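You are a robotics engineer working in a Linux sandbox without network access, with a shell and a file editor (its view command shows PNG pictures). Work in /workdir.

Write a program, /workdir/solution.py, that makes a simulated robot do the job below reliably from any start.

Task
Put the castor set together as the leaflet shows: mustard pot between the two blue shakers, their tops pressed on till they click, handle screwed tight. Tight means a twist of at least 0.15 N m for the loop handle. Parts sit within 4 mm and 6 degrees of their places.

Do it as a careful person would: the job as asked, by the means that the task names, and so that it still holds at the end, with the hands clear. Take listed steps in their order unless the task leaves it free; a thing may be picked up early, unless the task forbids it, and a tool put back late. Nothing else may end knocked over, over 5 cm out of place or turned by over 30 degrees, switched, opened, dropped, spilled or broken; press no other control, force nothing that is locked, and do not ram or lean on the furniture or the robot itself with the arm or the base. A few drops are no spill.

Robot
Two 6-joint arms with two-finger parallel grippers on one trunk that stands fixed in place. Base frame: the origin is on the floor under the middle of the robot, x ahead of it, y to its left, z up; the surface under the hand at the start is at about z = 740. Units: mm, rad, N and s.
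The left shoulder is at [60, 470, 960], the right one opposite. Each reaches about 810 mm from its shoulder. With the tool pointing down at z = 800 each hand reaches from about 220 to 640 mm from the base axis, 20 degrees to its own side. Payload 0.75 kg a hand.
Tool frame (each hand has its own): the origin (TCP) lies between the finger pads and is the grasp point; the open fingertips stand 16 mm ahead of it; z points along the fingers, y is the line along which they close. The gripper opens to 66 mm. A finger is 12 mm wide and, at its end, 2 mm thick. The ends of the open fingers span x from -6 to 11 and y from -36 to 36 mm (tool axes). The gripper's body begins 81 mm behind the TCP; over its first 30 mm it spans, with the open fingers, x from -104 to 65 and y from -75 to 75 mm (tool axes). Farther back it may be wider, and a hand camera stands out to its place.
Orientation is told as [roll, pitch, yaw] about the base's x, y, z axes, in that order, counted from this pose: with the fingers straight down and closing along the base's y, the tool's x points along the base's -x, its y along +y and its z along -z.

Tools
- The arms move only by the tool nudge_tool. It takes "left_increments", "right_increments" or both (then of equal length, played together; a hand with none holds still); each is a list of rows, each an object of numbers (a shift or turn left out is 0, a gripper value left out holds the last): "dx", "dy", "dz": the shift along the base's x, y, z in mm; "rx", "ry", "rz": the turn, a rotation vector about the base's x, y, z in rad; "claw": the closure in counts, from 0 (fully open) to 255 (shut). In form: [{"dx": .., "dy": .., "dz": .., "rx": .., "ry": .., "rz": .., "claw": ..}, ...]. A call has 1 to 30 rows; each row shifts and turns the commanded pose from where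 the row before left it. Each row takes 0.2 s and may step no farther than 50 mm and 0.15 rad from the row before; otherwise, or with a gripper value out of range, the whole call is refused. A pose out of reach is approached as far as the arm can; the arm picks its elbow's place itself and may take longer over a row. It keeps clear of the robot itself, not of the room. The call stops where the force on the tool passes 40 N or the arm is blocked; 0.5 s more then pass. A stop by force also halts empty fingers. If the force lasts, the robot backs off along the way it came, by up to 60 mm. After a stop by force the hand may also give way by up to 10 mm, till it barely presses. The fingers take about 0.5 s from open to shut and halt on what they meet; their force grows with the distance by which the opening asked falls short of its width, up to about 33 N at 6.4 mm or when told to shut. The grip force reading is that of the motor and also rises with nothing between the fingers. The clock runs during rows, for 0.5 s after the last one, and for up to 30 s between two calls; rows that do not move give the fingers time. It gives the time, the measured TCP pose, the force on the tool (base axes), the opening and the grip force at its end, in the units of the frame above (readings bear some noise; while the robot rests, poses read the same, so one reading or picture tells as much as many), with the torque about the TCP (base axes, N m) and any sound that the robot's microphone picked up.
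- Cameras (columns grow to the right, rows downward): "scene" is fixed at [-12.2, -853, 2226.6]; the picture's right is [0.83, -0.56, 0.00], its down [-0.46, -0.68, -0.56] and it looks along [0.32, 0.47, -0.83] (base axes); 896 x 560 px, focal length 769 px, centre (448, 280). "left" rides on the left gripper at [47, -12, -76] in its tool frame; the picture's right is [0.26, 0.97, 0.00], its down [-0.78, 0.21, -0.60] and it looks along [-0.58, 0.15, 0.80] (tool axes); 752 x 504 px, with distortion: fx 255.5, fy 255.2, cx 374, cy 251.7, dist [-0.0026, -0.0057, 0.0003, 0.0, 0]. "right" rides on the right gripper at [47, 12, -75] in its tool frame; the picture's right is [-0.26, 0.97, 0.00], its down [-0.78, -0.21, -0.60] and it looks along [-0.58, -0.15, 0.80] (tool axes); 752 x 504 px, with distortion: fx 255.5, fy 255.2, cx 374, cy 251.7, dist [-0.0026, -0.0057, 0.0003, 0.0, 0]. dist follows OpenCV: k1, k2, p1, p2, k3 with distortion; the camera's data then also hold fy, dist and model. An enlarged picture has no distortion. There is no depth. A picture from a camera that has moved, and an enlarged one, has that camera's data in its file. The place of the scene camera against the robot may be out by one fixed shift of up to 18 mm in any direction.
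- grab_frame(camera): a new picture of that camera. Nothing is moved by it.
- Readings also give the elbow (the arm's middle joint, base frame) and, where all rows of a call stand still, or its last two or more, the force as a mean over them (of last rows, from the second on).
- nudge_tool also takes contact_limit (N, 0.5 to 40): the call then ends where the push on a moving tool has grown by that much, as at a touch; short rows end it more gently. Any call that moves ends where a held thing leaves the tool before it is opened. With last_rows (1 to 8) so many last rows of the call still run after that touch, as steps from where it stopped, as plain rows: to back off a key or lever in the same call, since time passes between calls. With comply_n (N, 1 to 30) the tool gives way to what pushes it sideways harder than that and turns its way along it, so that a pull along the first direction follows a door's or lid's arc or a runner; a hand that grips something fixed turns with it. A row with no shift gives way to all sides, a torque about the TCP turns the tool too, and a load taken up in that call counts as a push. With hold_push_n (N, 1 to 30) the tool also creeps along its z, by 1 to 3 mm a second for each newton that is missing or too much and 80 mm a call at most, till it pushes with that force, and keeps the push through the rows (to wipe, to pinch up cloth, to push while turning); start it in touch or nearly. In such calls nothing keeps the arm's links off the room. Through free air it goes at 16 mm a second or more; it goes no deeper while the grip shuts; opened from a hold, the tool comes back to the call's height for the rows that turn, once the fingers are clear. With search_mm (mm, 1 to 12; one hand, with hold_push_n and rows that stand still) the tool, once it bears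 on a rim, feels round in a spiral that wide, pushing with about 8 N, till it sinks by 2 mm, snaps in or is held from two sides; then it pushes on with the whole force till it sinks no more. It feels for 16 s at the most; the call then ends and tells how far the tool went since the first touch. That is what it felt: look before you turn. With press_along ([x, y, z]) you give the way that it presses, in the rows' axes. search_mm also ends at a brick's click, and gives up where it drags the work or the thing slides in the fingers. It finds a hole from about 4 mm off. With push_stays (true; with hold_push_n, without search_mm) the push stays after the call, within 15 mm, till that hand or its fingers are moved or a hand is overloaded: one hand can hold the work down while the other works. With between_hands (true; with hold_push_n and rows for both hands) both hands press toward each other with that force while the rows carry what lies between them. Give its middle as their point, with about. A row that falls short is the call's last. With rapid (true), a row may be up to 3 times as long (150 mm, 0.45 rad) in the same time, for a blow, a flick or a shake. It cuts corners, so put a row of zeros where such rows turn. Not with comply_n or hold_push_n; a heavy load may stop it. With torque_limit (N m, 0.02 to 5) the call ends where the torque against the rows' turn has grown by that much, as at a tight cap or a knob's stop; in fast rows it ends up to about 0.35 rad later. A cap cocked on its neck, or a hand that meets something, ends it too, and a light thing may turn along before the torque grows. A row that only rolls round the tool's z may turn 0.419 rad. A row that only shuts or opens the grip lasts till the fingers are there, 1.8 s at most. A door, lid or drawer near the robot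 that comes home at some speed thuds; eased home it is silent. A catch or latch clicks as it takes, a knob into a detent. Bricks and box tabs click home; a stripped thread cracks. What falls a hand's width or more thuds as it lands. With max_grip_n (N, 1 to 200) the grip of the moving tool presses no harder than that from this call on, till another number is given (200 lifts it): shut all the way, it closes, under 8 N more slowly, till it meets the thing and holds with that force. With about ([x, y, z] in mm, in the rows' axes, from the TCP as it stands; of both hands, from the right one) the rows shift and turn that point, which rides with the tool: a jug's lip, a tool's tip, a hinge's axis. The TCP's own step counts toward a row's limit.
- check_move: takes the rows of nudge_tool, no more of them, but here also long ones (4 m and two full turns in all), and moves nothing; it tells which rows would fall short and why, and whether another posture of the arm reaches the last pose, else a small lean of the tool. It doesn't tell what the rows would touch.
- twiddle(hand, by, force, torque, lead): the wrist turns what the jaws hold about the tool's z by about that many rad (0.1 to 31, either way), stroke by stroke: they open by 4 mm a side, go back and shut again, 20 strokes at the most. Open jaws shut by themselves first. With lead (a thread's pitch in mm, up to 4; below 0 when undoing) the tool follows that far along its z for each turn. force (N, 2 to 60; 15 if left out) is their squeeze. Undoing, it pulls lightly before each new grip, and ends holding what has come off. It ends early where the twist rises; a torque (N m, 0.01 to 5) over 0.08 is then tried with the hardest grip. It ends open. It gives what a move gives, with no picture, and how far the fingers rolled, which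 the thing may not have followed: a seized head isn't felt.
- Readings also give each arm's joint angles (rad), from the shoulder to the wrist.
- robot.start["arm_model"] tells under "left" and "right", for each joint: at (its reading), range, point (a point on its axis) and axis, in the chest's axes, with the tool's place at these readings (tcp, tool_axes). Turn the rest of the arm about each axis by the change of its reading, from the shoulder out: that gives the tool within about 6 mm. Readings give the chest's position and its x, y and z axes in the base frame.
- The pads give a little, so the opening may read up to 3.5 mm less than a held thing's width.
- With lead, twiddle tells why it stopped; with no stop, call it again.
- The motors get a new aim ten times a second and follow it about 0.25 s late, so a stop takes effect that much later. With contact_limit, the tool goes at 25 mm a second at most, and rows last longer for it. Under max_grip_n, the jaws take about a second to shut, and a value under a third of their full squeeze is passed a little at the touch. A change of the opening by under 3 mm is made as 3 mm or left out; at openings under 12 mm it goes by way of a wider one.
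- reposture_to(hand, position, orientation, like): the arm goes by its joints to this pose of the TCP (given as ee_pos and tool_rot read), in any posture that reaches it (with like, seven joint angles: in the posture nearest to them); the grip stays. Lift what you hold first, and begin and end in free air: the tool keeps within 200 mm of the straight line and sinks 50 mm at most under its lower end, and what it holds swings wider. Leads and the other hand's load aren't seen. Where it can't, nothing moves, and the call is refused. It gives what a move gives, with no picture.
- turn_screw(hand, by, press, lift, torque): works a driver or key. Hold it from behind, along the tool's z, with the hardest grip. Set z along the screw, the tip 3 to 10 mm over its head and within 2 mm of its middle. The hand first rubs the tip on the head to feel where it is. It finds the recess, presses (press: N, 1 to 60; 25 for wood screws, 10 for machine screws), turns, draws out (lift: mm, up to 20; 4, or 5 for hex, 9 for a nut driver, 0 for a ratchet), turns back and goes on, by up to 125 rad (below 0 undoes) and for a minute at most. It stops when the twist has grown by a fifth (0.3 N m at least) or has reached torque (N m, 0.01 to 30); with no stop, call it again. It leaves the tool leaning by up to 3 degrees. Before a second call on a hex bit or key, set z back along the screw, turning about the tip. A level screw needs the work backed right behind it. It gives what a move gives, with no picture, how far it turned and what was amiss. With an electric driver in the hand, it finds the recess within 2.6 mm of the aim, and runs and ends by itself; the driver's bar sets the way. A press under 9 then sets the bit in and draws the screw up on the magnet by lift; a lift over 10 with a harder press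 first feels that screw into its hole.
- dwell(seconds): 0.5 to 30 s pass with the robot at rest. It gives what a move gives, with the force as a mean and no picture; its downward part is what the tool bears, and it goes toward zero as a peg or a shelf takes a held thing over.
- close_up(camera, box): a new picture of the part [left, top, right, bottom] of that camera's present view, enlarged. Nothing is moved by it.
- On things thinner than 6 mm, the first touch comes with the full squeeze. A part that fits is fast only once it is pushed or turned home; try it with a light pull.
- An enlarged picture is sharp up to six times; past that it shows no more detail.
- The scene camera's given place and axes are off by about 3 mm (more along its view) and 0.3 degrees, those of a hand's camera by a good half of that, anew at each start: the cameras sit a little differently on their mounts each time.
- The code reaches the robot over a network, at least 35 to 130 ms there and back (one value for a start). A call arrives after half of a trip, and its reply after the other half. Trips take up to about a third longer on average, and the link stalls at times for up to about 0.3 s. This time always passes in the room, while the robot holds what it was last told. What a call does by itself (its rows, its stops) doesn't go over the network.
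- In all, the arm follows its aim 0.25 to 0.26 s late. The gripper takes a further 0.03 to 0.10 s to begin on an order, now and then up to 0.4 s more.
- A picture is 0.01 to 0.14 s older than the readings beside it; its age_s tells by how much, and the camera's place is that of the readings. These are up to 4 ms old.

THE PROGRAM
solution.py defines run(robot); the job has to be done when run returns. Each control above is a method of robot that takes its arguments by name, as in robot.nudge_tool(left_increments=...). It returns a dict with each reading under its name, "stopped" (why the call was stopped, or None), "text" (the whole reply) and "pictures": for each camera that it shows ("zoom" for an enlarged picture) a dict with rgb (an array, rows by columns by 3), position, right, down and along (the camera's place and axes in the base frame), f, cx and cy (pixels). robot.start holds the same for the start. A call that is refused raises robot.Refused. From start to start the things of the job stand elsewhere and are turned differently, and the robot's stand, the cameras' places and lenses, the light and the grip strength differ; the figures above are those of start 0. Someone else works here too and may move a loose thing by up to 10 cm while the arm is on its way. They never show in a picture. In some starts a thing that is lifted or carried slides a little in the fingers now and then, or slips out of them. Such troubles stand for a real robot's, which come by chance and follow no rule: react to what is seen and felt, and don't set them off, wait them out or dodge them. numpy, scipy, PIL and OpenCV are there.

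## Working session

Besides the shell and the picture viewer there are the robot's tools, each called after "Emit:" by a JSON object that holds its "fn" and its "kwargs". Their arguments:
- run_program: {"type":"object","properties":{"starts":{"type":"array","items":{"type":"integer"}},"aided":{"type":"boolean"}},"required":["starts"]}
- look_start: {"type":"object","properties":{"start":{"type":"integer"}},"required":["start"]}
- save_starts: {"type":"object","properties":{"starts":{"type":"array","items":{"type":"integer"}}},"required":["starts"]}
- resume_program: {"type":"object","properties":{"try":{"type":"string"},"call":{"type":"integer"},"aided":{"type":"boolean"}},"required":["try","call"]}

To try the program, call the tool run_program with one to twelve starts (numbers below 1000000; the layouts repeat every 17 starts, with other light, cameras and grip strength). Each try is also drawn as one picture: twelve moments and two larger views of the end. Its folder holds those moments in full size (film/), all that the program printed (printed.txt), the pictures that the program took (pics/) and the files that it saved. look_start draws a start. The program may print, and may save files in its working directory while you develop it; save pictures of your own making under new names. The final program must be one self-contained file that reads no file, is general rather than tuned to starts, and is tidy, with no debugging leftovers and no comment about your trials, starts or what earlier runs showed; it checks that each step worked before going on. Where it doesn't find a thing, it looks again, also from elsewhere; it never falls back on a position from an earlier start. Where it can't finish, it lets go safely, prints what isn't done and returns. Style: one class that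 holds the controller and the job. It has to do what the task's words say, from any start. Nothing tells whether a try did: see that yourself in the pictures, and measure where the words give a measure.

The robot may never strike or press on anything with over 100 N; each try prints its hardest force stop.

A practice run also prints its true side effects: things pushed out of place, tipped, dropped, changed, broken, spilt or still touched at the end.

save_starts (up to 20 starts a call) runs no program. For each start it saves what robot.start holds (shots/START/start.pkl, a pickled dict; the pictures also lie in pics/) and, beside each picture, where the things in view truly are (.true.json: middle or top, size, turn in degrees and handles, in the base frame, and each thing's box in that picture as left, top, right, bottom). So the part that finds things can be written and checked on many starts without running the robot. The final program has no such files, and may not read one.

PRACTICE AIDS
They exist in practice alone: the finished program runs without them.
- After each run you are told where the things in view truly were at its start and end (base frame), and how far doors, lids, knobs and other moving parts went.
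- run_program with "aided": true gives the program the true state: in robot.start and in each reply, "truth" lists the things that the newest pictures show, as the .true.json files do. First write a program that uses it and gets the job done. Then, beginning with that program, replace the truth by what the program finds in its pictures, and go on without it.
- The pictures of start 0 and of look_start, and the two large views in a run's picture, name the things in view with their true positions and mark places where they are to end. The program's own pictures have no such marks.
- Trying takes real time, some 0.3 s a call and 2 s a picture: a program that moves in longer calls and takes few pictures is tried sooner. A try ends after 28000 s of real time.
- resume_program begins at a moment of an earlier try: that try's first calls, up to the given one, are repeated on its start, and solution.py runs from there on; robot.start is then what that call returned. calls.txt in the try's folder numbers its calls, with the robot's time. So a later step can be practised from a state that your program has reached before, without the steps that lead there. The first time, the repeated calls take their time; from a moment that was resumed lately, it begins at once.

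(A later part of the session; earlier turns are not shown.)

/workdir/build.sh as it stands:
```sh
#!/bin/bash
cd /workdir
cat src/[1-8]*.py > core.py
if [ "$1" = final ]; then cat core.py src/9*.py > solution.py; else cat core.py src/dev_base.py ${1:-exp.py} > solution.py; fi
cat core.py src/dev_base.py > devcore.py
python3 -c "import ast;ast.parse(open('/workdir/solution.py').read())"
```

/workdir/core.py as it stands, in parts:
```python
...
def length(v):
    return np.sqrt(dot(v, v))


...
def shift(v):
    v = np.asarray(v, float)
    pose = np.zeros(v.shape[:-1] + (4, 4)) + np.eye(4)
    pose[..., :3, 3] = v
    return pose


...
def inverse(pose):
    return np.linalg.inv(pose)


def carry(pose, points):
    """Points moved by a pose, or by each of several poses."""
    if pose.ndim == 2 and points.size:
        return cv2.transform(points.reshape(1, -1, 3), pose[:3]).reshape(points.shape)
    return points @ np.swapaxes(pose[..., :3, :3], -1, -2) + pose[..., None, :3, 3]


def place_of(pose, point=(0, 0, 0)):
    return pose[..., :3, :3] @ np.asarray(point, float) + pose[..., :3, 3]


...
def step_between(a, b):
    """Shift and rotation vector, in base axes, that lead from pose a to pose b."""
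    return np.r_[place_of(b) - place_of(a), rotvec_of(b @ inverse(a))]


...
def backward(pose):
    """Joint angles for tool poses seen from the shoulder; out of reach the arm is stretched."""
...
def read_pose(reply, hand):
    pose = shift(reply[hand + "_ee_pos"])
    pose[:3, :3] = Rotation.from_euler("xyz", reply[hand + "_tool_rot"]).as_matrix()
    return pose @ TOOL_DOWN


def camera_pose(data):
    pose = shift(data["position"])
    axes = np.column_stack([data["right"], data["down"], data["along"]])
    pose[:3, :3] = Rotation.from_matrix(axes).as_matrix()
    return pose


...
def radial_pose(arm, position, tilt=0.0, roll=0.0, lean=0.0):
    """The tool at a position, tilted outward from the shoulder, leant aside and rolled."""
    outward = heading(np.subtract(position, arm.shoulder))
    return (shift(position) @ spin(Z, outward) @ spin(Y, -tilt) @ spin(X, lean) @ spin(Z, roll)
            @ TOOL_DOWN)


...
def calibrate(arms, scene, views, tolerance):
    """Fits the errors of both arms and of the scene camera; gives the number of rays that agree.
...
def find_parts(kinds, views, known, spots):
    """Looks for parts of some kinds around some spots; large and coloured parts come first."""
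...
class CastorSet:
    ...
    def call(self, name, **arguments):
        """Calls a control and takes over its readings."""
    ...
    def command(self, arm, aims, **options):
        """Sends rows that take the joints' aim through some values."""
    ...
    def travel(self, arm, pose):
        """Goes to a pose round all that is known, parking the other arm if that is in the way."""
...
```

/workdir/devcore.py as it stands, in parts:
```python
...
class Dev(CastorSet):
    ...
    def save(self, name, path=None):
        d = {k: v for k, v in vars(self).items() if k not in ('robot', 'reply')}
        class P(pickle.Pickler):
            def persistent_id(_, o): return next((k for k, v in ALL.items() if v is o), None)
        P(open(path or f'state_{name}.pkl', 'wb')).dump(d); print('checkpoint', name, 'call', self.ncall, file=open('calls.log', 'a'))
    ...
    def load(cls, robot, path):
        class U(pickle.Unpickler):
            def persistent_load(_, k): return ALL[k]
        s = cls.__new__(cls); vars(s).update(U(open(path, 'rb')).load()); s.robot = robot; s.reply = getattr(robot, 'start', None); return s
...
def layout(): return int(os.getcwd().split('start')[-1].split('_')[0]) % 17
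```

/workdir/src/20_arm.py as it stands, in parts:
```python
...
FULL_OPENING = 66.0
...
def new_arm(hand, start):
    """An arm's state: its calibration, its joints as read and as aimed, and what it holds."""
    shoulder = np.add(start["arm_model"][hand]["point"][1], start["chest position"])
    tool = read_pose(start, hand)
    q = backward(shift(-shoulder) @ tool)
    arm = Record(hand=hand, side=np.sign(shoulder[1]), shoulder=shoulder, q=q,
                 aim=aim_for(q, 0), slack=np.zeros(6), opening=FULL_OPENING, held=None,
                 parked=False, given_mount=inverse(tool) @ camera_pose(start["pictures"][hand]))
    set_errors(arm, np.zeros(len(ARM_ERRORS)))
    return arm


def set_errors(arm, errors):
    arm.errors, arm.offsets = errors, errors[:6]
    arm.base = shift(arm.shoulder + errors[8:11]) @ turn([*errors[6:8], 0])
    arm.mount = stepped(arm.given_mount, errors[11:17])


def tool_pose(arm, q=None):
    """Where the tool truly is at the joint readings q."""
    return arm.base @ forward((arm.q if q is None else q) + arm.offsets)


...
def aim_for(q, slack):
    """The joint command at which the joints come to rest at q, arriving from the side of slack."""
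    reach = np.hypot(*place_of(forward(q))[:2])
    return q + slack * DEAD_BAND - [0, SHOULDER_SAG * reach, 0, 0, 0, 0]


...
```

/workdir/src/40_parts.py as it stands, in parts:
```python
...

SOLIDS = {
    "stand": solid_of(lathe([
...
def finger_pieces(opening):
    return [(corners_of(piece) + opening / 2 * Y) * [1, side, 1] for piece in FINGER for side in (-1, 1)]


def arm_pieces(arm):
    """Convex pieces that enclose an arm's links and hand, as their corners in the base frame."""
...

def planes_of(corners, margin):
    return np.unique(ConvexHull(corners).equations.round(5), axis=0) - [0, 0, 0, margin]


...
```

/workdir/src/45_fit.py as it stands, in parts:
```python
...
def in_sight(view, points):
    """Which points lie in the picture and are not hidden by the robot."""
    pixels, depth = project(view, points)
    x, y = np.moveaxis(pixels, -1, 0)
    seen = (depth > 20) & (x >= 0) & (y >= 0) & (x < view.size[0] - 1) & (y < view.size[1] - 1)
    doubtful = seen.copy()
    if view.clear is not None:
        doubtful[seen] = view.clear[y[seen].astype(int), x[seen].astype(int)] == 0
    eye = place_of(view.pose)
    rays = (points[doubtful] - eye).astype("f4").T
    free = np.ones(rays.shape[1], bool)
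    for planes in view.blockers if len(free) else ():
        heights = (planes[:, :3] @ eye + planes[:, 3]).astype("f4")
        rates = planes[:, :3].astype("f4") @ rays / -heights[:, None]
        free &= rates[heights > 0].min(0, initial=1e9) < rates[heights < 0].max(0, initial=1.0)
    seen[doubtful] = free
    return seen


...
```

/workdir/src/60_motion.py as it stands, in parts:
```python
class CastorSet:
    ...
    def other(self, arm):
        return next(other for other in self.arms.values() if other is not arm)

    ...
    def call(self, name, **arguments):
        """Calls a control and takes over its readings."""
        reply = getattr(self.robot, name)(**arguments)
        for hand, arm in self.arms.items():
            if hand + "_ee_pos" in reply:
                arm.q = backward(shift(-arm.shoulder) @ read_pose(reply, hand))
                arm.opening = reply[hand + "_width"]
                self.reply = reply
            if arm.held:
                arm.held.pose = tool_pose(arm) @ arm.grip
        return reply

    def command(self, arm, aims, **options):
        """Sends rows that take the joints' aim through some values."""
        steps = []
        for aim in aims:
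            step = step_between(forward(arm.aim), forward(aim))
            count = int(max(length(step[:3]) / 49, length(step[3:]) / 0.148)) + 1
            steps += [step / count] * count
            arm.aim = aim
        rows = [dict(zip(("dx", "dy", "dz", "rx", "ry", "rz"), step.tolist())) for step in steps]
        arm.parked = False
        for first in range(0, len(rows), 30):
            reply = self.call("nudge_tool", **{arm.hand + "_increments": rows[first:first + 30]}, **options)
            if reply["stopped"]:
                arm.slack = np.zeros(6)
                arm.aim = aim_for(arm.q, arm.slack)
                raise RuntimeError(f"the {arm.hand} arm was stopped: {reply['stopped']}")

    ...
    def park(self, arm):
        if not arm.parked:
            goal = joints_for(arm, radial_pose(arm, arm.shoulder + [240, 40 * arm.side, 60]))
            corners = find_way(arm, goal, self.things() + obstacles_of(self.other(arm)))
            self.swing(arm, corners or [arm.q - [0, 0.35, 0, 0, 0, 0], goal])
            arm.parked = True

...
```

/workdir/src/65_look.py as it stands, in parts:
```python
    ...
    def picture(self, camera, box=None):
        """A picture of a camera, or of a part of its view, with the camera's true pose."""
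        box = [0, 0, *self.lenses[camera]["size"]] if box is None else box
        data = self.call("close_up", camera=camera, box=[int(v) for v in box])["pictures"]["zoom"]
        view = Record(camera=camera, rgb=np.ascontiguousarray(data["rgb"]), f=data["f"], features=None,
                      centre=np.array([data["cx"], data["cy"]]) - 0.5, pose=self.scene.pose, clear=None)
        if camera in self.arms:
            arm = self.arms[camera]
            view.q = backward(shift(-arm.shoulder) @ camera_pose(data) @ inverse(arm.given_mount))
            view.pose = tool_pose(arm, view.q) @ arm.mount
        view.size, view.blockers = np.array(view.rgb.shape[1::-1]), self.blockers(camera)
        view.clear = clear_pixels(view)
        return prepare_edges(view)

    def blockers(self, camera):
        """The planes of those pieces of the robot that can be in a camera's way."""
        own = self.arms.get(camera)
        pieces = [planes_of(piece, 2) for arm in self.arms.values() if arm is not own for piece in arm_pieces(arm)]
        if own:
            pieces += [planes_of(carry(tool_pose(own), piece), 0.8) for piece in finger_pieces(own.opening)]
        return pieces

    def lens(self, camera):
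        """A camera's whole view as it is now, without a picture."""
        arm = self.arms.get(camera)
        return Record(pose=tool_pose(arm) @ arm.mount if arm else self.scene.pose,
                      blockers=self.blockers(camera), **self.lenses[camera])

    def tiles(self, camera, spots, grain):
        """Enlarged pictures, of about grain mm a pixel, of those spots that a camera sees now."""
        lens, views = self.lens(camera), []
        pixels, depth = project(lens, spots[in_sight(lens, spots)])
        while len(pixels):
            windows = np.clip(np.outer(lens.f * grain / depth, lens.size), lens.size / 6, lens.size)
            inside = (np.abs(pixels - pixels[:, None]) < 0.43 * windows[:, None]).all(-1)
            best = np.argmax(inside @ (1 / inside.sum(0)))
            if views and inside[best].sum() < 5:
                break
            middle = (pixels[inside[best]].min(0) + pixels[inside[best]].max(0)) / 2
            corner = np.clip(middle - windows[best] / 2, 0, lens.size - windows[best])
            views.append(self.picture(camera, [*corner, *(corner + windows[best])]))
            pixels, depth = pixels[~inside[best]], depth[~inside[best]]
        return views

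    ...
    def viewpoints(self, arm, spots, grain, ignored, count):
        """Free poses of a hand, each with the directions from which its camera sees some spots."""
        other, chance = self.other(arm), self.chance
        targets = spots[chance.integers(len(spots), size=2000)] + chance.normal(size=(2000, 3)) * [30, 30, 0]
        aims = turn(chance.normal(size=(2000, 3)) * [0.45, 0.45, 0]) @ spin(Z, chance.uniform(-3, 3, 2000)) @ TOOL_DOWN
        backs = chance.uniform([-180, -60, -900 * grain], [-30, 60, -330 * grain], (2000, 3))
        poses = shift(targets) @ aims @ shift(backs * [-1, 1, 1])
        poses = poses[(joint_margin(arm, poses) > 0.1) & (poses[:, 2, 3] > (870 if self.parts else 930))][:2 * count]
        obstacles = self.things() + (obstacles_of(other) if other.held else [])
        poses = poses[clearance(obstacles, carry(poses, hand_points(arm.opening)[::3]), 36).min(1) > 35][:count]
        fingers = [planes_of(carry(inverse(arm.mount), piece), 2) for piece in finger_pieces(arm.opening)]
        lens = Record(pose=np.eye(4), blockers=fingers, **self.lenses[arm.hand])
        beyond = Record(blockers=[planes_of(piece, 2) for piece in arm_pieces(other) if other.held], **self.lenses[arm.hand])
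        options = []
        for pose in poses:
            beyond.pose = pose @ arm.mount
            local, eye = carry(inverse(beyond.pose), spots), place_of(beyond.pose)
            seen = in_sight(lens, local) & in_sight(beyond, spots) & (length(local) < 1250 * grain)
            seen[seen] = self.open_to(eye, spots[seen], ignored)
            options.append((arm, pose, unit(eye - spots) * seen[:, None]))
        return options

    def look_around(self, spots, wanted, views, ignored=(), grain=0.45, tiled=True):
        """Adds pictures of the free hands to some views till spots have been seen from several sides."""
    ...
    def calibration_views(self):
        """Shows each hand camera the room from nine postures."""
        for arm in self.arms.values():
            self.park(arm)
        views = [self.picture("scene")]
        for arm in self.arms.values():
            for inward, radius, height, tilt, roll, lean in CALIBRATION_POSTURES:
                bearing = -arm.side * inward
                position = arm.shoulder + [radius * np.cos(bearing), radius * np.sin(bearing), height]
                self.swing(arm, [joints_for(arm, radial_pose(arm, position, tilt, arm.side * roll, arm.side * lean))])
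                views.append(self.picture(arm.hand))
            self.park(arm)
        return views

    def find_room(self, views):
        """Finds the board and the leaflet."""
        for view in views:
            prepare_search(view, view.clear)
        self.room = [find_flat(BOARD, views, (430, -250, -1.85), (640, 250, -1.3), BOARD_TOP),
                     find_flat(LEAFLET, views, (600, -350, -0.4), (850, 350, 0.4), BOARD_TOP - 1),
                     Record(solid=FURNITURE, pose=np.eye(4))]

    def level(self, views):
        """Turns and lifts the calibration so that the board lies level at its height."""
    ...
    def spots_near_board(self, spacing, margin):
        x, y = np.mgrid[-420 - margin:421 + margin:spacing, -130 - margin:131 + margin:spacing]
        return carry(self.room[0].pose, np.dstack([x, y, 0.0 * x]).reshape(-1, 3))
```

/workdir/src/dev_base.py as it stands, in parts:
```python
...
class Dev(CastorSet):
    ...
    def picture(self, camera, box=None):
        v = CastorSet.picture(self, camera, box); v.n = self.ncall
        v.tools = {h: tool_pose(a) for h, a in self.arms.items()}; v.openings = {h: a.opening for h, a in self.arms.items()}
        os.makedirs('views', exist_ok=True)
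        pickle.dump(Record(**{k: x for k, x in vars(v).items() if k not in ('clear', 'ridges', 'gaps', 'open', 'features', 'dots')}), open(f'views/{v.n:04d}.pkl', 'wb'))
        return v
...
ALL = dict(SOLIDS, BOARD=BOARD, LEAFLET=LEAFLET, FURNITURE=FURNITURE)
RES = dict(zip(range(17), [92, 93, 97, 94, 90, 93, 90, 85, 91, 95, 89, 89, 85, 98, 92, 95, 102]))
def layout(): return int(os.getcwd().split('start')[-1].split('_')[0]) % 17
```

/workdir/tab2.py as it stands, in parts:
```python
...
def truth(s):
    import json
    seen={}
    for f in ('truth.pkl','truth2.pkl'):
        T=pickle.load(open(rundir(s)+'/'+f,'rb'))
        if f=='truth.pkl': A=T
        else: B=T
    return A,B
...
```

```bash
cd /workdir; cat src/30_calib.py; python3 - <<'E'
import pickle,numpy as np
np.set_printoptions(precision=1,suppress=True,linewidth=200)
D=pickle.load(open('runs/012_start2/hyst.pkl','rb'))
q0,s0,r=D[0]; print(q0,s0); print(r[:34])
E
```

```text
# ---------------------------------------------------------------- pictures and calibration

def project(view, points):
    """Pixel positions and depths of points."""
    x, y, depth = np.moveaxis(carry(inverse(view.pose), points), -1, 0)
    scale = float(view.f) / np.maximum(depth, 1.0)
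    return np.stack([x * scale + float(view.centre[0]), y * scale + float(view.centre[1])], -1), depth


def rays_of(view, pixels):
    """Directions, in the camera's axes, in which pixels look."""
    plane = (pixels - view.centre) / view.f
    return unit(np.concatenate([plane, np.ones(plane.shape[:-1] + (1,))], -1))


def find_features(view):
    """SIFT features of a picture, as rays and descriptors."""
    grey = cv2.cvtColor(view.rgb, cv2.COLOR_RGB2GRAY)
    clear = cv2.erode(view.clear, np.ones((21, 21), np.uint8))
    sift = cv2.SIFT_create(1500, contrastThreshold=0.012, enable_precise_upscale=True)
    points, descriptors = sift.detectAndCompute(grey, clear)
    if len(points) < 10:
        return None
    pixels = np.array([point.pt for point in points])
    return rays_of(view, pixels), np.sqrt(descriptors / descriptors.sum(1, keepdims=True))


def match_features(views, tolerance):
    """Pairs of rays that show the same point, among those that nearly meet at the present poses."""
    matches = []
    for a, b in combinations(range(len(views)), 2):
        baseline = place_of(views[b].pose) - place_of(views[a].pose)
        if length(baseline) < 10 or not (views[a].features and views[b].features):
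            continue
        (rays_a, words_a), (rays_b, words_b) = views[a].features, views[b].features
        normals = unit(np.cross(baseline, rays_a @ views[a].pose[:3, :3].T))
        gap = normals.astype("f4") @ (rays_b @ views[b].pose[:3, :3].T).astype("f4").T
        likeness = (words_a @ words_b.T) * (np.abs(gap) < tolerance)
        i, j = np.arange(len(rays_a)), likeness.argmax(1)
        best, mutual = likeness[i, j], likeness.argmax(0)[j] == i
        likeness[i, j] = 0
        good = mutual & (best > 0.92) & (1 - best < 0.45 * (1 - likeness.max(1)))
        if good.sum() >= 10:
            matches.append((a, b, rays_a[good], rays_b[j[good]]))
    return matches


def ray_gaps(matches, poses):
    """By what angle matched rays miss each other."""
    gaps = []
    for a, b, rays_a, rays_b in matches:
        baseline = unit(place_of(poses[b]) - place_of(poses[a]))
        u, v = rays_a @ poses[a][:3, :3].T, rays_b @ poses[b][:3, :3].T
        spread = 2 - (u @ baseline) ** 2 - (v @ baseline) ** 2
        gaps.append(np.cross(u, v) @ baseline / np.sqrt(spread + 1e-3))
    return np.concatenate(gaps)


def adjust(errors, sizes, matches, poses_of, scales):
    """Robust Gauss-Newton steps on the calibration. Also gives the gaps that are left."""
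    for scale in scales:
        gaps = ray_gaps(matches, poses_of(errors))
        slopes = np.column_stack([(ray_gaps(matches, poses_of(errors + 0.01 * probe)) - gaps) / 0.01
                                  for probe in np.diag(sizes)])
        weighted = slopes.T / (1 + (gaps / scale) ** 2) ** 2 / (2 * scale) ** 2
        normal = weighted @ slopes + np.eye(len(sizes))
        errors = errors - sizes * np.linalg.solve(normal, weighted @ gaps + errors / sizes)
    return errors, np.abs(gaps)


def calibrate(arms, scene, views, tolerance):
    """Fits the errors of both arms and of the scene camera; gives the number of rays that agree.

    The tolerance is the angle by which the pictures may disagree so far.
    """
    def poses_of(errors):
        for arm, own in zip(arms.values(), errors[:-6].reshape(2, -1)):
            set_errors(arm, own)
        scene.errors, scene.pose = errors[-6:], stepped(scene.given, errors[-6:])
        for camera, arm in arms.items():
            own = [view for view in views if view.camera == camera]
            for view, pose in zip(own, tool_pose(arm, np.array([view.q for view in own])) @ arm.mount):
                view.pose = pose
        return [view.pose if view.camera in arms else scene.pose for view in views]

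    for view in views:
        view.features = view.features or find_features(view)
    errors = np.concatenate([item.errors for item in (*arms.values(), scene)])
    scales = np.r_[np.geomspace(tolerance / 3, 0.0012, 10 if tolerance > 0.05 else 3), 0.001]
    errors, gaps = adjust(errors, np.r_[ARM_ERRORS, ARM_ERRORS, SCENE_ERRORS],
                          match_features(views, tolerance), poses_of, scales)
    for view, pose in zip(views, poses_of(errors)):
        view.pose = pose
    return int((gaps < 0.002).sum())

[ 1.1  0.6  1.3  0.   1.2 -0.4] [ 1.  1. -1.  1. -1. -1.]
[[  1.    5.    2.5   2.    1.    2.    1.    5.   -2.9   1.7  -0.4  -1.6  -4.   -8.1   1.5   0.   -0.1   0.1]
 [  2.   10.    5.    4.    2.    4.    2.    7.3   4.3   1.8  -4.5  -0.8  -4.2  -9.8   1.    0.2  -0.1   0. ]
 [  3.   15.    7.5   6.    3.    6.    3.1  10.8   3.3   1.9  -1.7  -1.7   0.9   0.8   3.9  -0.3   0.1   0. ]
 [  4.   20.   10.    8.    4.    8.    3.1  19.7   1.5   9.3   1.3  -0.4  -2.5  -6.9   2.8   0.2  -0.2   0. ]
 [  5.   25.   12.5  10.    5.   10.    3.9  22.1   3.6  10.2   0.3  -0.    1.    0.9   4.1   0.    0.    0. ]
 [  6.   30.   15.   12.    6.   12.    5.9  28.2   6.4  15.7   0.7   5.   -0.7  -0.5   4.    0.2  -0.1  -0. ]
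 [  7.   35.   17.5  14.    7.   14.    6.   29.7  15.7  16.5  -0.3   6.8   0.2  -1.    4.   -0.1  -0.    0. ]
 [  8.   40.   20.   16.    8.   16.    8.   38.3  12.3  15.2   3.5   9.4   0.2  -0.9   3.6  -0.    0.    0. ]
 [  9.   45.   22.5  18.    9.   18.    8.7  40.8  17.1  16.5   2.    9.6   1.5   1.9   5.6  -0.2   0.1   0.1]
 [ 10.   50.   25.   20.   10.   20.    9.9  47.3  17.4  21.2   4.   12.1   0.4  -1.8   3.5   0.2  -0.   -0. ]
 [ 11.   55.   27.5  22.   11.   22.   11.   54.4  17.8  21.4   8.1  13.5  -1.7  -7.2   2.5   0.2  -0.1   0. ]
 [ 12.   60.   30.   24.   12.   24.   11.7  58.2  19.2  21.8  10.6  12.2   1.6   1.3   4.2   0.    0.    0. ]
 [ 12.   60.   30.   24.   12.   24.   12.8  59.   21.9  21.1   9.   13.6   0.2  -0.2   4.2  -0.   -0.    0. ]
 [ 12.   60.   30.   24.   12.   24.   12.5  59.7  22.9  23.3   8.8  18.6  -1.   -2.8   3.1  -0.1  -0.1   0.1]
 [ 12.   60.   30.   24.   12.   24.   13.5  60.6  23.5  22.6   9.1  19.8  -0.8  -3.1   2.6   0.   -0.1   0.1]
 [ 11.   55.   27.5  22.   11.   22.   13.3  59.9  24.9  24.6   9.1  18.8  -4.1  -8.    0.6   0.   -0.1  -0. ]
 [ 10.   50.   25.   20.   10.   20.   13.6  60.6  22.1  22.3  11.5  20.1  -3.7  -9.4   0.5   0.    0.   -0. ]
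 [  9.   45.   22.5  18.    9.   18.   12.5  60.9  20.7  23.2   9.8  18.5  -3.   -4.7   0.8  -0.2   0.2  -0.1]
 [  8.   40.   20.   16.    8.   16.   12.1  60.3  13.   22.4  12.8  11.4  -4.3  -8.2  -2.1   0.2  -0.1  -0.1]
 [  7.   35.   17.5  14.    7.   14.   11.2  60.9  11.9  15.    5.7  11.    0.4   2.   -3.6   0.    0.1  -0. ]
 [  6.   30.   15.   12.    6.   12.    9.2  60.6   9.8  16.    8.3  10.7  -3.5  -4.5  -4.9   0.2  -0.1  -0. ]
 [  5.   25.   12.5  10.    5.   10.    9.6  59.9   8.8  10.6   6.2  11.1   2.2   4.3  -4.   -0.3   0.2  -0. ]
 [  4.   20.   10.    8.    4.    8.    9.5  59.8   0.7   6.5   9.9  10.4   0.2   0.1  -6.    0.2  -0.1  -0. ]
 [  3.   15.    7.5   6.    3.    6.    8.1  56.    1.2   7.5   4.1   3.5   5.8  11.   -4.5  -0.2   0.2  -0.1]
 [  2.   10.    5.    4.    2.    4.    7.5  50.7   0.7   5.    1.6   1.7   4.5  11.2  -5.   -0.2   0.2  -0. ]
 [  1.    5.    2.5   2.    1.    2.    8.   49.2  -5.3   3.7   6.6   2.7  -1.    0.8  -8.3   0.3  -0.1  -0.1]
 [  0.    0.    0.    0.    0.    0.    5.4  43.7  -6.3   0.6   6.5   3.2   1.4   4.   -6.1  -0.2   0.2  -0.1]
 [ -1.   -5.   -2.5  -2.   -1.   -2.    5.6  35.   -7.4  -0.5  -1.   -3.3   5.6  12.   -4.6  -0.2   0.2  -0. ]
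 [ -2.  -10.   -5.   -4.   -2.   -4.    2.3  29.4  -7.3  -1.8  -3.5  -8.1   5.3  10.5  -4.5  -0.2   0.2  -0. ]
 [ -3.  -15.   -7.5  -6.   -3.   -6.    2.8  24.4  -9.5  -4.9  -2.7  -6.5   5.1  11.4  -4.3  -0.2   0.2  -0.1]
 [ -4.  -20.  -10.   -8.   -4.   -8.    1.3  23.5 -10.4  -7.1  -3.9  -7.1   0.2   1.7  -7.2  -0.    0.1  -0.1]
 [ -4.  -20.  -10.   -8.   -4.   -8.   -0.1  20.7 -12.1  -5.1  -4.   -8.2   0.6   4.4  -6.3  -0.1   0.1  -0. ]
 [ -4.  -20.  -10.   -8.   -4.   -8.    0.1  19.6 -14.1  -6.4  -3.6  -8.5   1.6   5.3  -6.   -0.    0.1  -0. ]
 [ -4.  -20.  -10.   -8.   -4.   -8.    0.5  18.3 -16.   -8.   -2.1  -7.6   2.4   5.7  -4.5  -0.    0.1  -0. ]]
```

```bash
cd /workdir; cat > exp.py <<'E'
def run(robot):
    d=Dev.load(robot,f'/workdir/st/det{layout()}.pkl'); P={p.kind:p for p in d.parts}
    a=d.arms['right']
    def series(n):
        out=[]
        for i in range(n):
            r=robot.close_up(camera='right',box=[300,200,420,280]); data=r['pictures']['zoom']
            q=backward(shift(-a.shoulder)@camera_pose(data)@inverse(a.given_mount)); out.append(np.r_[r.get('time',0),1000*(q-q0)])
        return np.array(out)
    d.travel(a,radial_pose(a,[400,-150,900],0.2,.3)); q0=a.q.copy()
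    print('t',d.reply['time']); print(series(6))
    for k in range(2):
        d.command(a,[a.aim+np.array([1,5,2.5,2,1,2])/1000]); print('step',d.reply['time'],1000*(a.q-q0),d.reply['right_contact_force']); print(series(6))
    for k in range(3):
        d.call('dwell',seconds=.5); print('dwell',1000*(a.q-q0),d.reply['right_contact_force'])
    for k in range(3):
        d.command(a,[a.aim]); print('still',1000*(a.q-q0),d.reply['right_contact_force'])
    for k in range(3):
        d.command(a,[a.aim]*4); print('still4',1000*(a.q-q0),d.reply['right_contact_force'])
    print(d.reply['text'])
E
./build.sh
```

```text
(no output)
```

Emit:
{"fn": "resume_program", "kwargs": {"try": "010_start15", "call": 95}}

```text
start 15: the program ran to its end; ended at 186 s after 30 calls; force stops 0; side effects: none; picture: runs/013_start15/film.png
truly, at the start (base frame, mm): castor stand middle [516.0, -177.0, 787.0], turned -7.0 degrees; ring frame middle [512.0, 56.0, 761.0], turned -4.0 degrees; red cruet middle [449.0, -432.0, 795.0], turned 14.0 degrees; glass stopper middle [644.0, -306.0, 769.0], turned -73.0 degrees; red cruet middle [672.0, -163.0, 795.0], turned -83.0 degrees; glass stopper middle [474.0, -659.0, 749.0], turned -22.0 degrees; blue shaker middle [548.0, -305.0, 786.0], turned -91.0 degrees; blue shaker middle [547.0, -375.0, 786.0], turned -91.0 degrees; yellow mustard pot middle [631.0, -461.0, 778.0], turned -108.0 degrees; mustard lid middle [404.0, -323.0, 760.0], turned 133.0 degrees; shaker top middle [478.0, -303.0, 760.0], turned -91.0 degrees; shaker top middle [477.0, -373.0, 760.0], turned -91.0 degrees; loop handle middle [565.0, 266.0, 755.0], turned 133.0 degrees; purple felt board middle [551.0, -160.0, 752.0],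 turned -91.0 degrees
truly, at the end (base frame, mm): castor stand middle [516.0, -177.0, 787.0], turned -7.0 degrees; ring frame middle [512.0, 56.0, 761.0], turned -4.0 degrees; red cruet middle [449.0, -432.0, 795.0], turned 14.0 degrees; glass stopper middle [644.0, -306.0, 769.0], turned -73.0 degrees; red cruet middle [672.0, -163.0, 795.0], turned -83.0 degrees; glass stopper middle [474.0, -659.0, 749.0], turned -22.0 degrees; blue shaker middle [548.0, -305.0, 786.0], turned -91.0 degrees; blue shaker middle [547.0, -375.0, 786.0], turned -91.0 degrees; yellow mustard pot middle [631.0, -461.0, 778.0], turned -108.0 degrees; mustard lid middle [404.0, -323.0, 760.0], turned 133.0 degrees; shaker top middle [478.0, -303.0, 760.0], turned -91.0 degrees; shaker top middle [477.0, -373.0, 760.0], turned -91.0 degrees; loop handle middle [565.0, 266.0, 755.0], turned 133.0 degrees; purple felt board middle [551.0, -160.0, 752.0], turned -91.0 degrees; castor set leaflet middle [808.0, -116.0, 873.0], turned -89.0 degrees
t 172.8
[[ 0.   -1.76  0.39  0.42  0.32 -2.53 -3.02]
 [ 0.   -1.5   1.28 -1.01  0.15 -2.37 -3.01]
 [ 0.   -1.05  2.84 -3.17 -0.13 -2.36 -2.85]
 [ 0.   -1.01  3.25 -3.81 -0.11 -2.15 -3.11]
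 [ 0.   -0.85  3.58 -3.97 -0.15 -2.35 -2.91]
 [ 0.   -0.84  3.4  -4.07 -0.13 -2.17 -2.98]]
step 174.2 [ 3.01  6.23 -4.95  0.72 -5.43 -2.02] [-5.8, -5.7, 1.4]
[[ 0.    2.22  6.6  -4.58 -1.4  -7.22 -1.56]
 [ 0.    2.57  7.04 -4.5  -1.44 -7.32 -1.47]
 [ 0.    2.56  7.06 -4.53 -1.42 -7.24 -1.46]
 [ 0.    2.57  7.05 -4.52 -1.45 -7.28 -1.47]
 [ 0.    2.58  7.06 -4.53 -1.48 -7.25 -1.47]
 [ 0.    2.42  7.28 -4.87 -1.43 -7.13 -1.69]]
step 175.6 [ 4.21 15.38 -3.95 -0.2  -4.22 -1.9 ] [-8.5, -9.5, 0.3]
[[ 0.    2.4  15.73 -5.08 -1.38 -4.33 -1.74]
 [ 0.    2.58 15.94 -5.42 -1.42 -4.18 -1.64]
 [ 0.    2.58 15.94 -5.42 -1.42 -4.18 -1.64]
 [ 0.    2.58 15.95 -5.44 -1.39 -4.15 -1.68]
 [ 0.    2.58 15.95 -5.44 -1.39 -4.15 -1.68]
 [ 0.    2.58 15.97 -5.46 -1.39 -4.11 -1.68]]
dwell [ 4.38 15.87 -3.99 -0.24 -4.66 -1.71] [-5.0, -5.0, 1.4]
dwell [ 4.84 17.1  -6.17 -1.06 -1.81 -0.96] [-3.8, -4.7, 1.0]
dwell [ 4.84 17.24 -6.03 -1.07 -2.09 -0.95] [-3.9, -4.8, 1.4]
still [ 5.01 17.59 -6.21 -1.1  -2.25 -0.76] [-3.4, -4.1, 2.2]
still [ 5.01 17.59 -6.21 -1.1  -2.25 -0.76] [-3.3, -3.8, 1.5]
still [ 5.17 17.52 -5.73 -1.14 -2.66 -0.57] [-4.2, -4.8, 2.1]
still4 [ 5.82 17.22 -5.99 -1.26 -2.08  0.12] [-2.4, -3.8, 0.9]
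still4 [ 5.82 17.36 -5.84 -1.26 -2.36  0.13] [-2.8, -2.9, 1.9]
still4 [ 5.99 17.71 -6.03 -1.3  -2.52  0.32] [-3.4, -3.6, 1.9]
time: 185.9
left_ee_pos: [297.0, 511.1, 1020.4]
left_tool_rot: [0.031, 0.002, 0.161]
left_contact_force: [6.8, 0.8, -0.7]
left_mean force: [6.91, 0.47, -0.45]
left_ft_torque: [0.06, -0.14, 0.02]
left_width: 66.0
left_finger_force: 0.0
left_joint angles: [-0.145, -0.38, 0.0, 2.087, -0.031, 1.438, 0.017]
left_elbow: [4.0, 462.1, 1261.0]
right_ee_pos: [398.3, -151.3, 893.3]
right_tool_rot: [-0.077, -0.141, 1.102]
right_contact_force: [-3.4, -3.6, 1.9]
right_mean force: [-3.28, -3.46, 1.65]
right_ft_torque: [0.04, -0.04, -0.01]
right_width: 66.0
right_finger_force: 0.2
right_joint angles: [0.766, 0.365, 0.0, 1.651, -0.031, 0.97, -0.314]
right_elbow: [176.9, -357.1, 1219.0]
right joints allow a turn about the tool's z of: [3.316, -2.618]
chest position: [-0.1, -0.2, 960.0]
chest axes: [[1.0, 0.0, 0.0], [0.0, 1.0, 0.0], [0.0, 0.0, 1.0]]
```

```bash
cd /workdir; cat > exp.py <<'E'
def run(robot):
    d=Dev.load(robot,f'/workdir/st/det{layout()}.pkl'); P={p.kind:p for p in d.parts}
    a=d.arms['right']
    def cam():
        r=robot.close_up(camera='right',box=[300,200,420,280]); data=r['pictures']['zoom']
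        return camera_pose(data)@inverse(a.given_mount), data
    d.travel(a,radial_pose(a,[400,-150,900],0.2,.3)); q0=a.q.copy(); a0=a.aim.copy(); rec=[]
    for k,sgn in enumerate([1]*9+[-1]*14):
        aim=a.aim+sgn*np.array([1,5,2.5,2,1,2])/1000
        d.command(a,[aim]*4)
        j=np.array(d.reply['right_joint angles'])[[0,1,3,4,5,6]]; c,data=cam()
        p=read_pose(d.reply,'right')
        rec.append(np.r_[1000*(a.aim-a0),1000*(a.q-q0),1000*(j-q0),step_between(p,c)*[1,1,1,1000,1000,1000],d.reply['right_contact_force']])
    np.save('rec.npy',rec); print({k:v for k,v in data.items() if k!='rgb'})
E
./build.sh
```

```text
(no output)
```

Emit:
{"fn": "resume_program", "kwargs": {"try": "010_start15", "call": 95}}

```text
start 15: the program ran to its end; ended at 207 s after 47 calls; force stops 0; side effects: none; picture: runs/014_start15/film.png
truly, at the start (base frame, mm): castor stand middle [516.0, -177.0, 787.0], turned -7.0 degrees; ring frame middle [512.0, 56.0, 761.0], turned -4.0 degrees; red cruet middle [449.0, -432.0, 795.0], turned 14.0 degrees; glass stopper middle [644.0, -306.0, 769.0], turned -73.0 degrees; red cruet middle [672.0, -163.0, 795.0], turned -83.0 degrees; glass stopper middle [474.0, -659.0, 749.0], turned -22.0 degrees; blue shaker middle [548.0, -305.0, 786.0], turned -91.0 degrees; blue shaker middle [547.0, -375.0, 786.0], turned -91.0 degrees; yellow mustard pot middle [631.0, -461.0, 778.0], turned -108.0 degrees; mustard lid middle [404.0, -323.0, 760.0], turned 133.0 degrees; shaker top middle [478.0, -303.0, 760.0], turned -91.0 degrees; shaker top middle [477.0, -373.0, 760.0], turned -91.0 degrees; loop handle middle [565.0, 266.0, 755.0], turned 133.0 degrees; purple felt board middle [551.0, -160.0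, 752.0], turned -91.0 degrees
truly, at the end (base frame, mm): castor stand middle [516.0, -177.0, 787.0], turned -7.0 degrees; ring frame middle [512.0, 56.0, 761.0], turned -4.0 degrees; red cruet middle [449.0, -432.0, 795.0], turned 14.0 degrees; glass stopper middle [644.0, -306.0, 769.0], turned -73.0 degrees; red cruet middle [672.0, -163.0, 795.0], turned -83.0 degrees; glass stopper middle [474.0, -659.0, 749.0], turned -22.0 degrees; blue shaker middle [548.0, -305.0, 786.0], turned -91.0 degrees; blue shaker middle [547.0, -375.0, 786.0], turned -91.0 degrees; yellow mustard pot middle [631.0, -461.0, 778.0], turned -108.0 degrees; mustard lid middle [404.0, -323.0, 760.0], turned 133.0 degrees; shaker top middle [478.0, -303.0, 760.0], turned -91.0 degrees; shaker top middle [477.0, -373.0, 760.0], turned -91.0 degrees; loop handle middle [565.0, 266.0, 755.0], turned 133.0 degrees; purple felt board middle [551.0, -160.0, 752.0], turned -91.0 degrees; castor set leaflet middle [808.0, -116.0, 873.0], turned -89.0 degrees
{'position': array([ 361.4, -193.5,  963.6]), 'right': array([-0.75,  0.66, -0.05]), 'down': array([0.43, 0.54, 0.73]), 'along': array([ 0.51,  0.52, -0.69]), 'f': 1600.0, 'cx': 463.7, 'cy': 325.2, 'age_s': 0.023}
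```

```bash
cd /workdir; python3 -c "
import numpy as np
np.set_printoptions(precision=1,suppress=True,linewidth=220)
r=np.load('runs/014_start15/rec.npy')
for x in r: print(x[:3], x[6:12], (x[12:18]-x[6:12]), x[18:24], x[24:])
"
```

```text
[1.  5.  2.5] [ 5.2  6.  -1.4 -1.7 -7.1  1.4] [-0.4  0.6 -1.6  1.7  2.2 -1.9] [ 1.  -0.2  0.2  0.1 -0.4 -0.1] [-8.  -8.  -0.5]
[ 2. 10.  5.] [ 4.5 10.7 -2.9  8.  -9.7 -2.5] [ 0.3  0.9 -0.1 -1.   0.8  0.1] [ 1.1 -0.6 -0.  -0.3 -2.   0.2] [-1.  -0.4  5.3]
[ 3.  15.   7.5] [ 5.3 15.9 -3.4  6.6 -8.4 -1.4] [-0.5 -1.3  2.4  0.3 -0.5 -1.1] [ 1.2 -0.5  0.3  1.1 -1.8  0.5] [1.3 0.3 5.1]
[ 4. 20. 10.] [ 8.2 22.8 -1.   6.5 -6.4  9. ] [ 0.6 -1.2 -0.1  0.5  1.6 -0.4] [ 0.8 -0.4  0.4 -0.  -0.8  0.5] [-0.3 -1.5  3.4]
[ 5.  25.  12.5] [ 8.9 23.5  0.9  6.6 -5.9  8.5] [-0.1  0.1 -1.   0.4  1.   0.1] [ 1.1 -0.3  0.3  0.3 -1.  -0.1] [3.1 1.8 6.2]
[ 6. 30. 15.] [ 8.9 31.2  1.8  5.7 -3.1  9.4] [-0.  -0.6  2.1  1.2  0.2 -0.8] [ 0.9 -0.3  0.1  1.3 -1.   0.4] [1.8 1.9 5.4]
[ 7.  35.  17.5] [10.1 37.2  6.7 14.1 -4.2  7.6] [-0.3  0.4  0.3 -0.1  1.3 -1.1] [ 0.8 -0.2  0.1  0.4 -0.9  0.4] [0.4 0.2 4. ]
[ 8. 40. 20.] [10.5 40.4  9.1 15.1 -2.7 16.1] [-0.7 -0.8  1.9 -1.1 -0.1 -0.6] [ 1.2 -0.4 -0.   0.3 -2.2  0.8] [1.3 1.2 4.8]
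[ 9.  45.  22.5] [12.8 48.6 10.3 15.   1.4 16.1] [-1.  -1.   2.7 -1.   0.7 -0.5] [ 1.1 -0.7  0.1  0.2 -1.9 -0.3] [-2.4 -3.5  1.4]
[ 8. 40. 20.] [12.8 49.1 10.7 15.   0.6 16.1] [-1.  -1.5  2.3 -1.  -0.5 -0.5] [ 1.1 -0.6  0.1  0.3 -2.  -0.2] [0.8 0.3 2.8]
[ 7.  35.  17.5] [12.4 48.4 12.3 15.7 -2.3 15.3] [-0.6 -0.8  0.7 -1.7  2.4  0.2] [ 1.2 -0.7  0.1 -1.4 -1.7 -0. ] [2.8 1.9 2.3]
[ 6. 30. 15.] [11.6 48.4 12.1 14.8 -3.7  8.2] [ 0.2 -0.8  0.9 -0.8  0.8  0.4] [ 0.8 -0.3  0.2 -0.6 -1.9  0.1] [-0.3  1.3 -1.1]
[ 5.  25.  12.5] [11.9 48.3 10.8 12.5 -3.   9.7] [-0.  -0.7  0.1 -0.5  0.1 -1.2] [ 0.9 -0.3  0.2  0.4 -1.9  0.9] [-5.9 -5.7 -3. ]
[ 4. 20. 10.] [12.2 47.9 10.6 11.1 -4.8  8.9] [-0.4 -0.3  0.4 -1.1  2.  -0.4] [ 1.2 -0.6  0.4 -0.7 -1.3 -0.2] [-0.1  1.5 -3.5]
[ 3.  15.   7.5] [ 8.  48.1  7.9  8.7 -5.2  8.2] [ 0.8 -0.5  1.1 -0.7  0.3 -1.6] [ 0.9 -0.6  0.1  0.1 -1.6  0.5] [-1.1 -1.3 -6.1]
[ 2. 10.  5.] [ 7.1 47.6  3.5  5.3 -3.9 -0.7] [ 1.7 -1.   2.5 -0.3 -1.   0.3] [ 1.  -0.5  0.1  0.2 -2.6 -0.3] [ 0.2  0.6 -7.2]
[1.  5.  2.5] [ 7.  45.2  3.2  1.  -5.8 -0.3] [ 1.9 -0.6  0.7 -1.   0.9 -0.2] [ 0.9 -0.5  0.1 -0.4 -2.6  0.8] [ 2.   2.8 -5.7]
[0. 0. 0.] [ 6.7 42.  -1.5 -2.5 -6.5 -2.2] [ 0.1 -1.4  0.5  0.4  1.6 -0.2] [ 1.  -0.5  0.1  0.4 -1.6  0. ] [ 1.7  1.8 -7. ]
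[-1.  -5.  -2.5] [ 5.9 33.8 -3.5 -5.1 -9.9 -3.9] [-1.1 -0.3  0.5 -0.9  1.1 -1.5] [ 1.2 -0.5  0.8  0.9 -1.9 -0.1] [ 7.5  6.4 -5. ]
[ -2. -10.  -5.] [  3.4  29.3  -8.   -2.6 -12.1  -7.3] [-0.6 -0.7  1.   0.5  2.2 -2.2] [ 1.  -0.5  0.4  0.2 -1.2 -0.2] [ 5.6  6.3 -4.3]
[ -3.  -15.   -7.5] [  3.1  24.3 -11.8  -9.6  -8.8  -7.5] [-0.2 -0.7  1.7  0.6 -0.  -1.9] [ 1.2 -0.5  0.   0.3 -1.7  0.1] [ 5.9  5.6 -6.1]
[ -4. -20. -10.] [  2.9  17.9 -12.1  -7.9 -12.2  -8. ] [-1.1 -1.4  0.1  0.8  0.3 -1.4] [ 1.2 -0.5  0.2  1.  -1.  -0.1] [ 2.8  3.9 -5.3]
[ -5.  -25.  -12.5] [  1.9  14.7 -12.6  -9.3 -13.3  -8.9] [-0.1 -0.2  0.6 -1.8  1.4 -0.5] [ 1.1 -0.3  0.1 -0.6 -1.7  0.9] [ 2.8  2.7 -5. ]
```

View /workdir/start0/pics/000_scene.png

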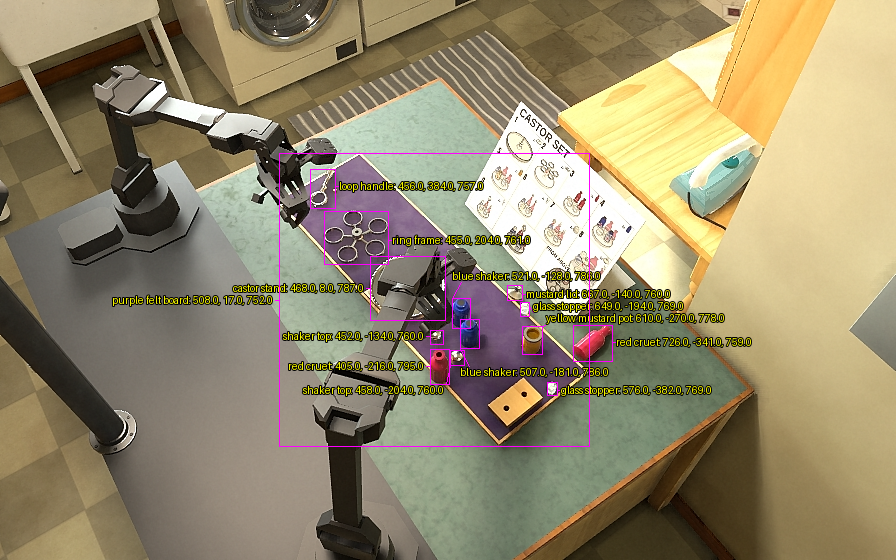

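```bash
cd /workdir; ls; ls runs/003_start2/pics | head -50; ls v | head -50
```

```text
__pycache__
an1.py
an2.py
an3.py
an4.py
an5.py
build.sh
core.py
det.py
devcore.py
devlib.py
exp.py
kin.py
mont.py
o1.txt
o2.txt
p.prof
pics
runs
sfm.py
shots
solution.py
src
st
start0
t1.py
t10.py
t11.py
t12.py
t13.py
t2.py
t3.py
t4.py
t5.py
t6.py
t7.py
t8.py
t9.py
t_cal.py
tab.py
tab2.py
v
viz.py
000_left.json
000_left.png
000_right.json
000_right.png
000_scene.json
000_scene.png
001_zoom.json
001_zoom.png
002_zoom.json
002_zoom.png
003_zoom.json
003_zoom.png
004_zoom.json
004_zoom.png
005_zoom.json
005_zoom.png
006_zoom.json
006_zoom.png
007_zoom.json
007_zoom.png
008_zoom.json
008_zoom.png
009_zoom.json
009_zoom.png
011_right.json
011_right.png
012_zoom.json
012_zoom.png
a.png
b.png
left.png
right.png
scenes0.png
scenes1.png
scenes2.png
```

```bash
cd /workdir; mkdir -p old; mv an?.py t?.py t1?.py t_cal.py o?.txt p.prof sfm.py kin.py devlib.py old/; cp -r src old/src_ctx3
python3 - <<'E'
import re
def sub(f,a,b,n=1):
    s=open(f).read(); assert s.count(a)>=1,(f,a); open(f,'w').write(s.replace(a,b) if n==0 else s.replace(a,b,n))
f='src/45_fit.py'
sub(f,'''    eye = place_of(view.pose)
    rays = (points[doubtful] - eye).astype("f4").T
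    free = np.ones(rays.shape[1], bool)
    for planes in view.blockers if len(free) else ():
        heights = (planes[:, :3] @ eye + planes[:, 3]).astype("f4")
        rates = planes[:, :3].astype("f4") @ rays / -heights[:, None]
''','''    rays = carry(inverse(view.pose), points[doubtful]).astype("f4").T
    free = np.ones(rays.shape[1], bool)
    for planes in view.blockers if len(free) else ():
        heights = planes[:, 3]
        rates = planes[:, :3] @ rays / -heights[:, None]
''')
f='src/40_parts.py'
sub(f,'''def planes_of(corners, margin):
    return np.unique(ConvexHull(corners).equations.round(5), axis=0) - [0, 0, 0, margin]
''','''def planes_of(pieces, margin, eye):
    """The planes round each of some convex pieces, in the axes of a camera."""
    hulls = [ConvexHull(carry(inverse(eye), piece)).equations - [0, 0, 0, margin] for piece in pieces]
    return [np.unique(hull.round(5), axis=0).astype("f4") for hull in hulls]
''')
f='src/65_look.py'
s=open(f).read()
a=s.index('    def blockers('); b=s.index('    def tiles(')
s=s[:a]+'''    def lens(self, camera):
        """A camera's whole view as it is now, with the pieces of the robot that can be in its way."""
        own = self.arms.get(camera)
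        pose = tool_pose(own) @ own.mount if own else self.scene.pose
        blockers = planes_of([piece for arm in self.arms.values() if arm is not own for piece in arm_pieces(arm)], 2, pose)
        if own:
            blockers += planes_of(finger_pieces(own.opening), 0.8, own.mount)
        return Record(pose=pose, blockers=blockers, **self.lenses[camera])

'''+s[b:]
s=s.replace('np.array(view.rgb.shape[1::-1]), self.blockers(camera)','np.array(view.rgb.shape[1::-1]), self.lens(camera).blockers')
s=s.replace('''        fingers = [planes_of(carry(inverse(arm.mount), piece), 2) for piece in finger_pieces(arm.opening)]
        lens = Record(pose=np.eye(4), blockers=fingers, **self.lenses[arm.hand])
        beyond = Record(blockers=[planes_of(piece, 2) for piece in arm_pieces(other) if other.held], **self.lenses[arm.hand])
        options = []
        for pose in poses:
            beyond.pose = pose @ arm.mount
            local, eye = carry(inverse(beyond.pose), spots), place_of(beyond.pose)
            seen = in_sight(lens, local) & in_sight(beyond, spots) & (length(local) < 1250 * grain)
''','''        fingers = planes_of(finger_pieces(arm.opening), 2, arm.mount)
        beyond, options = planes_of(arm_pieces(other) if other.held else [], 2, np.eye(4)), []
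        for pose in poses:
            lens = Record(pose=pose @ arm.mount, **self.lenses[arm.hand])
            lens.blockers, eye = fingers + [planes @ lens.pose for planes in beyond], place_of(lens.pose)
            seen = in_sight(lens, spots) & (length(spots - eye) < 1250 * grain)
''')
s=s.replace('''        for view in views:
            view.blockers = [planes @ inverse(level) for planes in view.blockers]
''','')
s=s.replace('''        for arm in self.arms.values():
            self.park(arm)
        views = [self.picture("scene")]
''','''        for hand, arm in self.arms.items():
            self.park(arm)
            tool = read_pose(self.call("dwell", seconds=2), hand)
            arm.given_mount = inverse(tool) @ camera_pose(self.call("grab_frame", camera=hand)["pictures"][hand])
            set_errors(arm, arm.errors)
        views = [self.picture("scene")]
''')
s+='''    def survey(self):
        """Calibrates the robot and finds the room and the parts."""
        wide = self.calibration_views()
        for tolerance in (0.2, 0.012):
            calibrate(self.arms, self.scene, wide, tolerance)
        self.find_room(wide)
        spots = self.spots_near_board(40, 100)
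        views = self.look_around(spots, 3.5, self.tiles("scene", spots, 0.5))
        calibrate(self.arms, self.scene, wide + views, 0.008)
        self.level(views)
        self.parts = find_parts(KINDS, views, self.room, self.spots_near_board(5, 145))

'''
open(f,'w').write(s)
f='src/20_arm.py'
sub(f,'''    tool = read_pose(start, hand)
    q = backward(shift(-shoulder) @ tool)
    arm = Record(hand=hand, side=np.sign(shoulder[1]), shoulder=shoulder, q=q,
                 aim=aim_for(q, 0), slack=np.zeros(6), opening=FULL_OPENING, held=None,
                 parked=False, given_mount=inverse(tool) @ camera_pose(start["pictures"][hand]))
''','''    q = backward(shift(-shoulder) @ read_pose(start, hand))
    arm = Record(hand=hand, side=np.sign(shoulder[1]), shoulder=shoulder, q=q, aim=aim_for(q, 0),
                 slack=np.zeros(6), opening=FULL_OPENING, held=None, parked=False, given_mount=np.eye(4))
''')
f='src/60_motion.py'
sub(f,'''        for aim in aims:
            step = step''','''        for aim in aims + 2 * aims[-1:]:
            step = step''')
sub('src/40_parts.py','SOLIDS = {','KINDS = ["stand", "frame", "pot", "lid", "handle"] + 2 * ["cruet", "shaker", "stopper", "top"]\n\nSOLIDS = {')
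sub('src/dev_base.py',"RES = dict(zip(range(17), [92, 93, 97, 94, 90, 93, 90, 85, 91, 95, 89, 89, 85, 98, 92, 95, 102]))\n",'')
E
grep -n "planes_of" src/*.py viz.py | cut -c1-150; python3 -c "
import pickle; T=pickle.load(open('runs/010_start15/truth.pkl','rb')); print(T[0]); print(T[1]); print(T[-2])"
```

```text
src/40_parts.py:72:def planes_of(pieces, margin, eye):
src/65_look.py:21:        blockers = planes_of([piece for arm in self.arms.values() if arm is not own for piece in arm_pieces(arm)], 2, pose)
src/65_look.py:23:            blockers += planes_of(finger_pieces(own.opening), 0.8, own.mount)
src/65_look.py:71:        fingers = planes_of(finger_pieces(arm.opening), 2, arm.mount)
src/65_look.py:72:        beyond, options = planes_of(arm_pieces(other) if other.held else [], 2, np.eye(4)), []
viz.py:6:    if not hasattr(v,'blockers'): v.blockers=[] if v.camera=='scene' else [planes_of(carry(v.tools[v.camera],p),.8) for p in finger_pieces(v.
{'name': 'castor stand', 'centre': [516.0, -177.0, 787.0], 'size': [170.0, 170.0, 77.0], 'yaw': -7.0, 'tilt': 0, 'foot_top_z': [749.0, 826.0]}
{'name': 'ring frame', 'centre': [512.0, 56.0, 761.0], 'size': [154.0, 151.0, 24.0], 'yaw': -4.0, 'tilt': 0, 'foot_top_z': [749.0, 773.0]}
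{'name': 'loop handle', 'centre': [565.0, 266.0, 755.0], 'size': [46.0, 22.0, 113.0], 'yaw': 133.0, 'tilt': 96, 'foot_top_z': [730.0, 780.0]}
```

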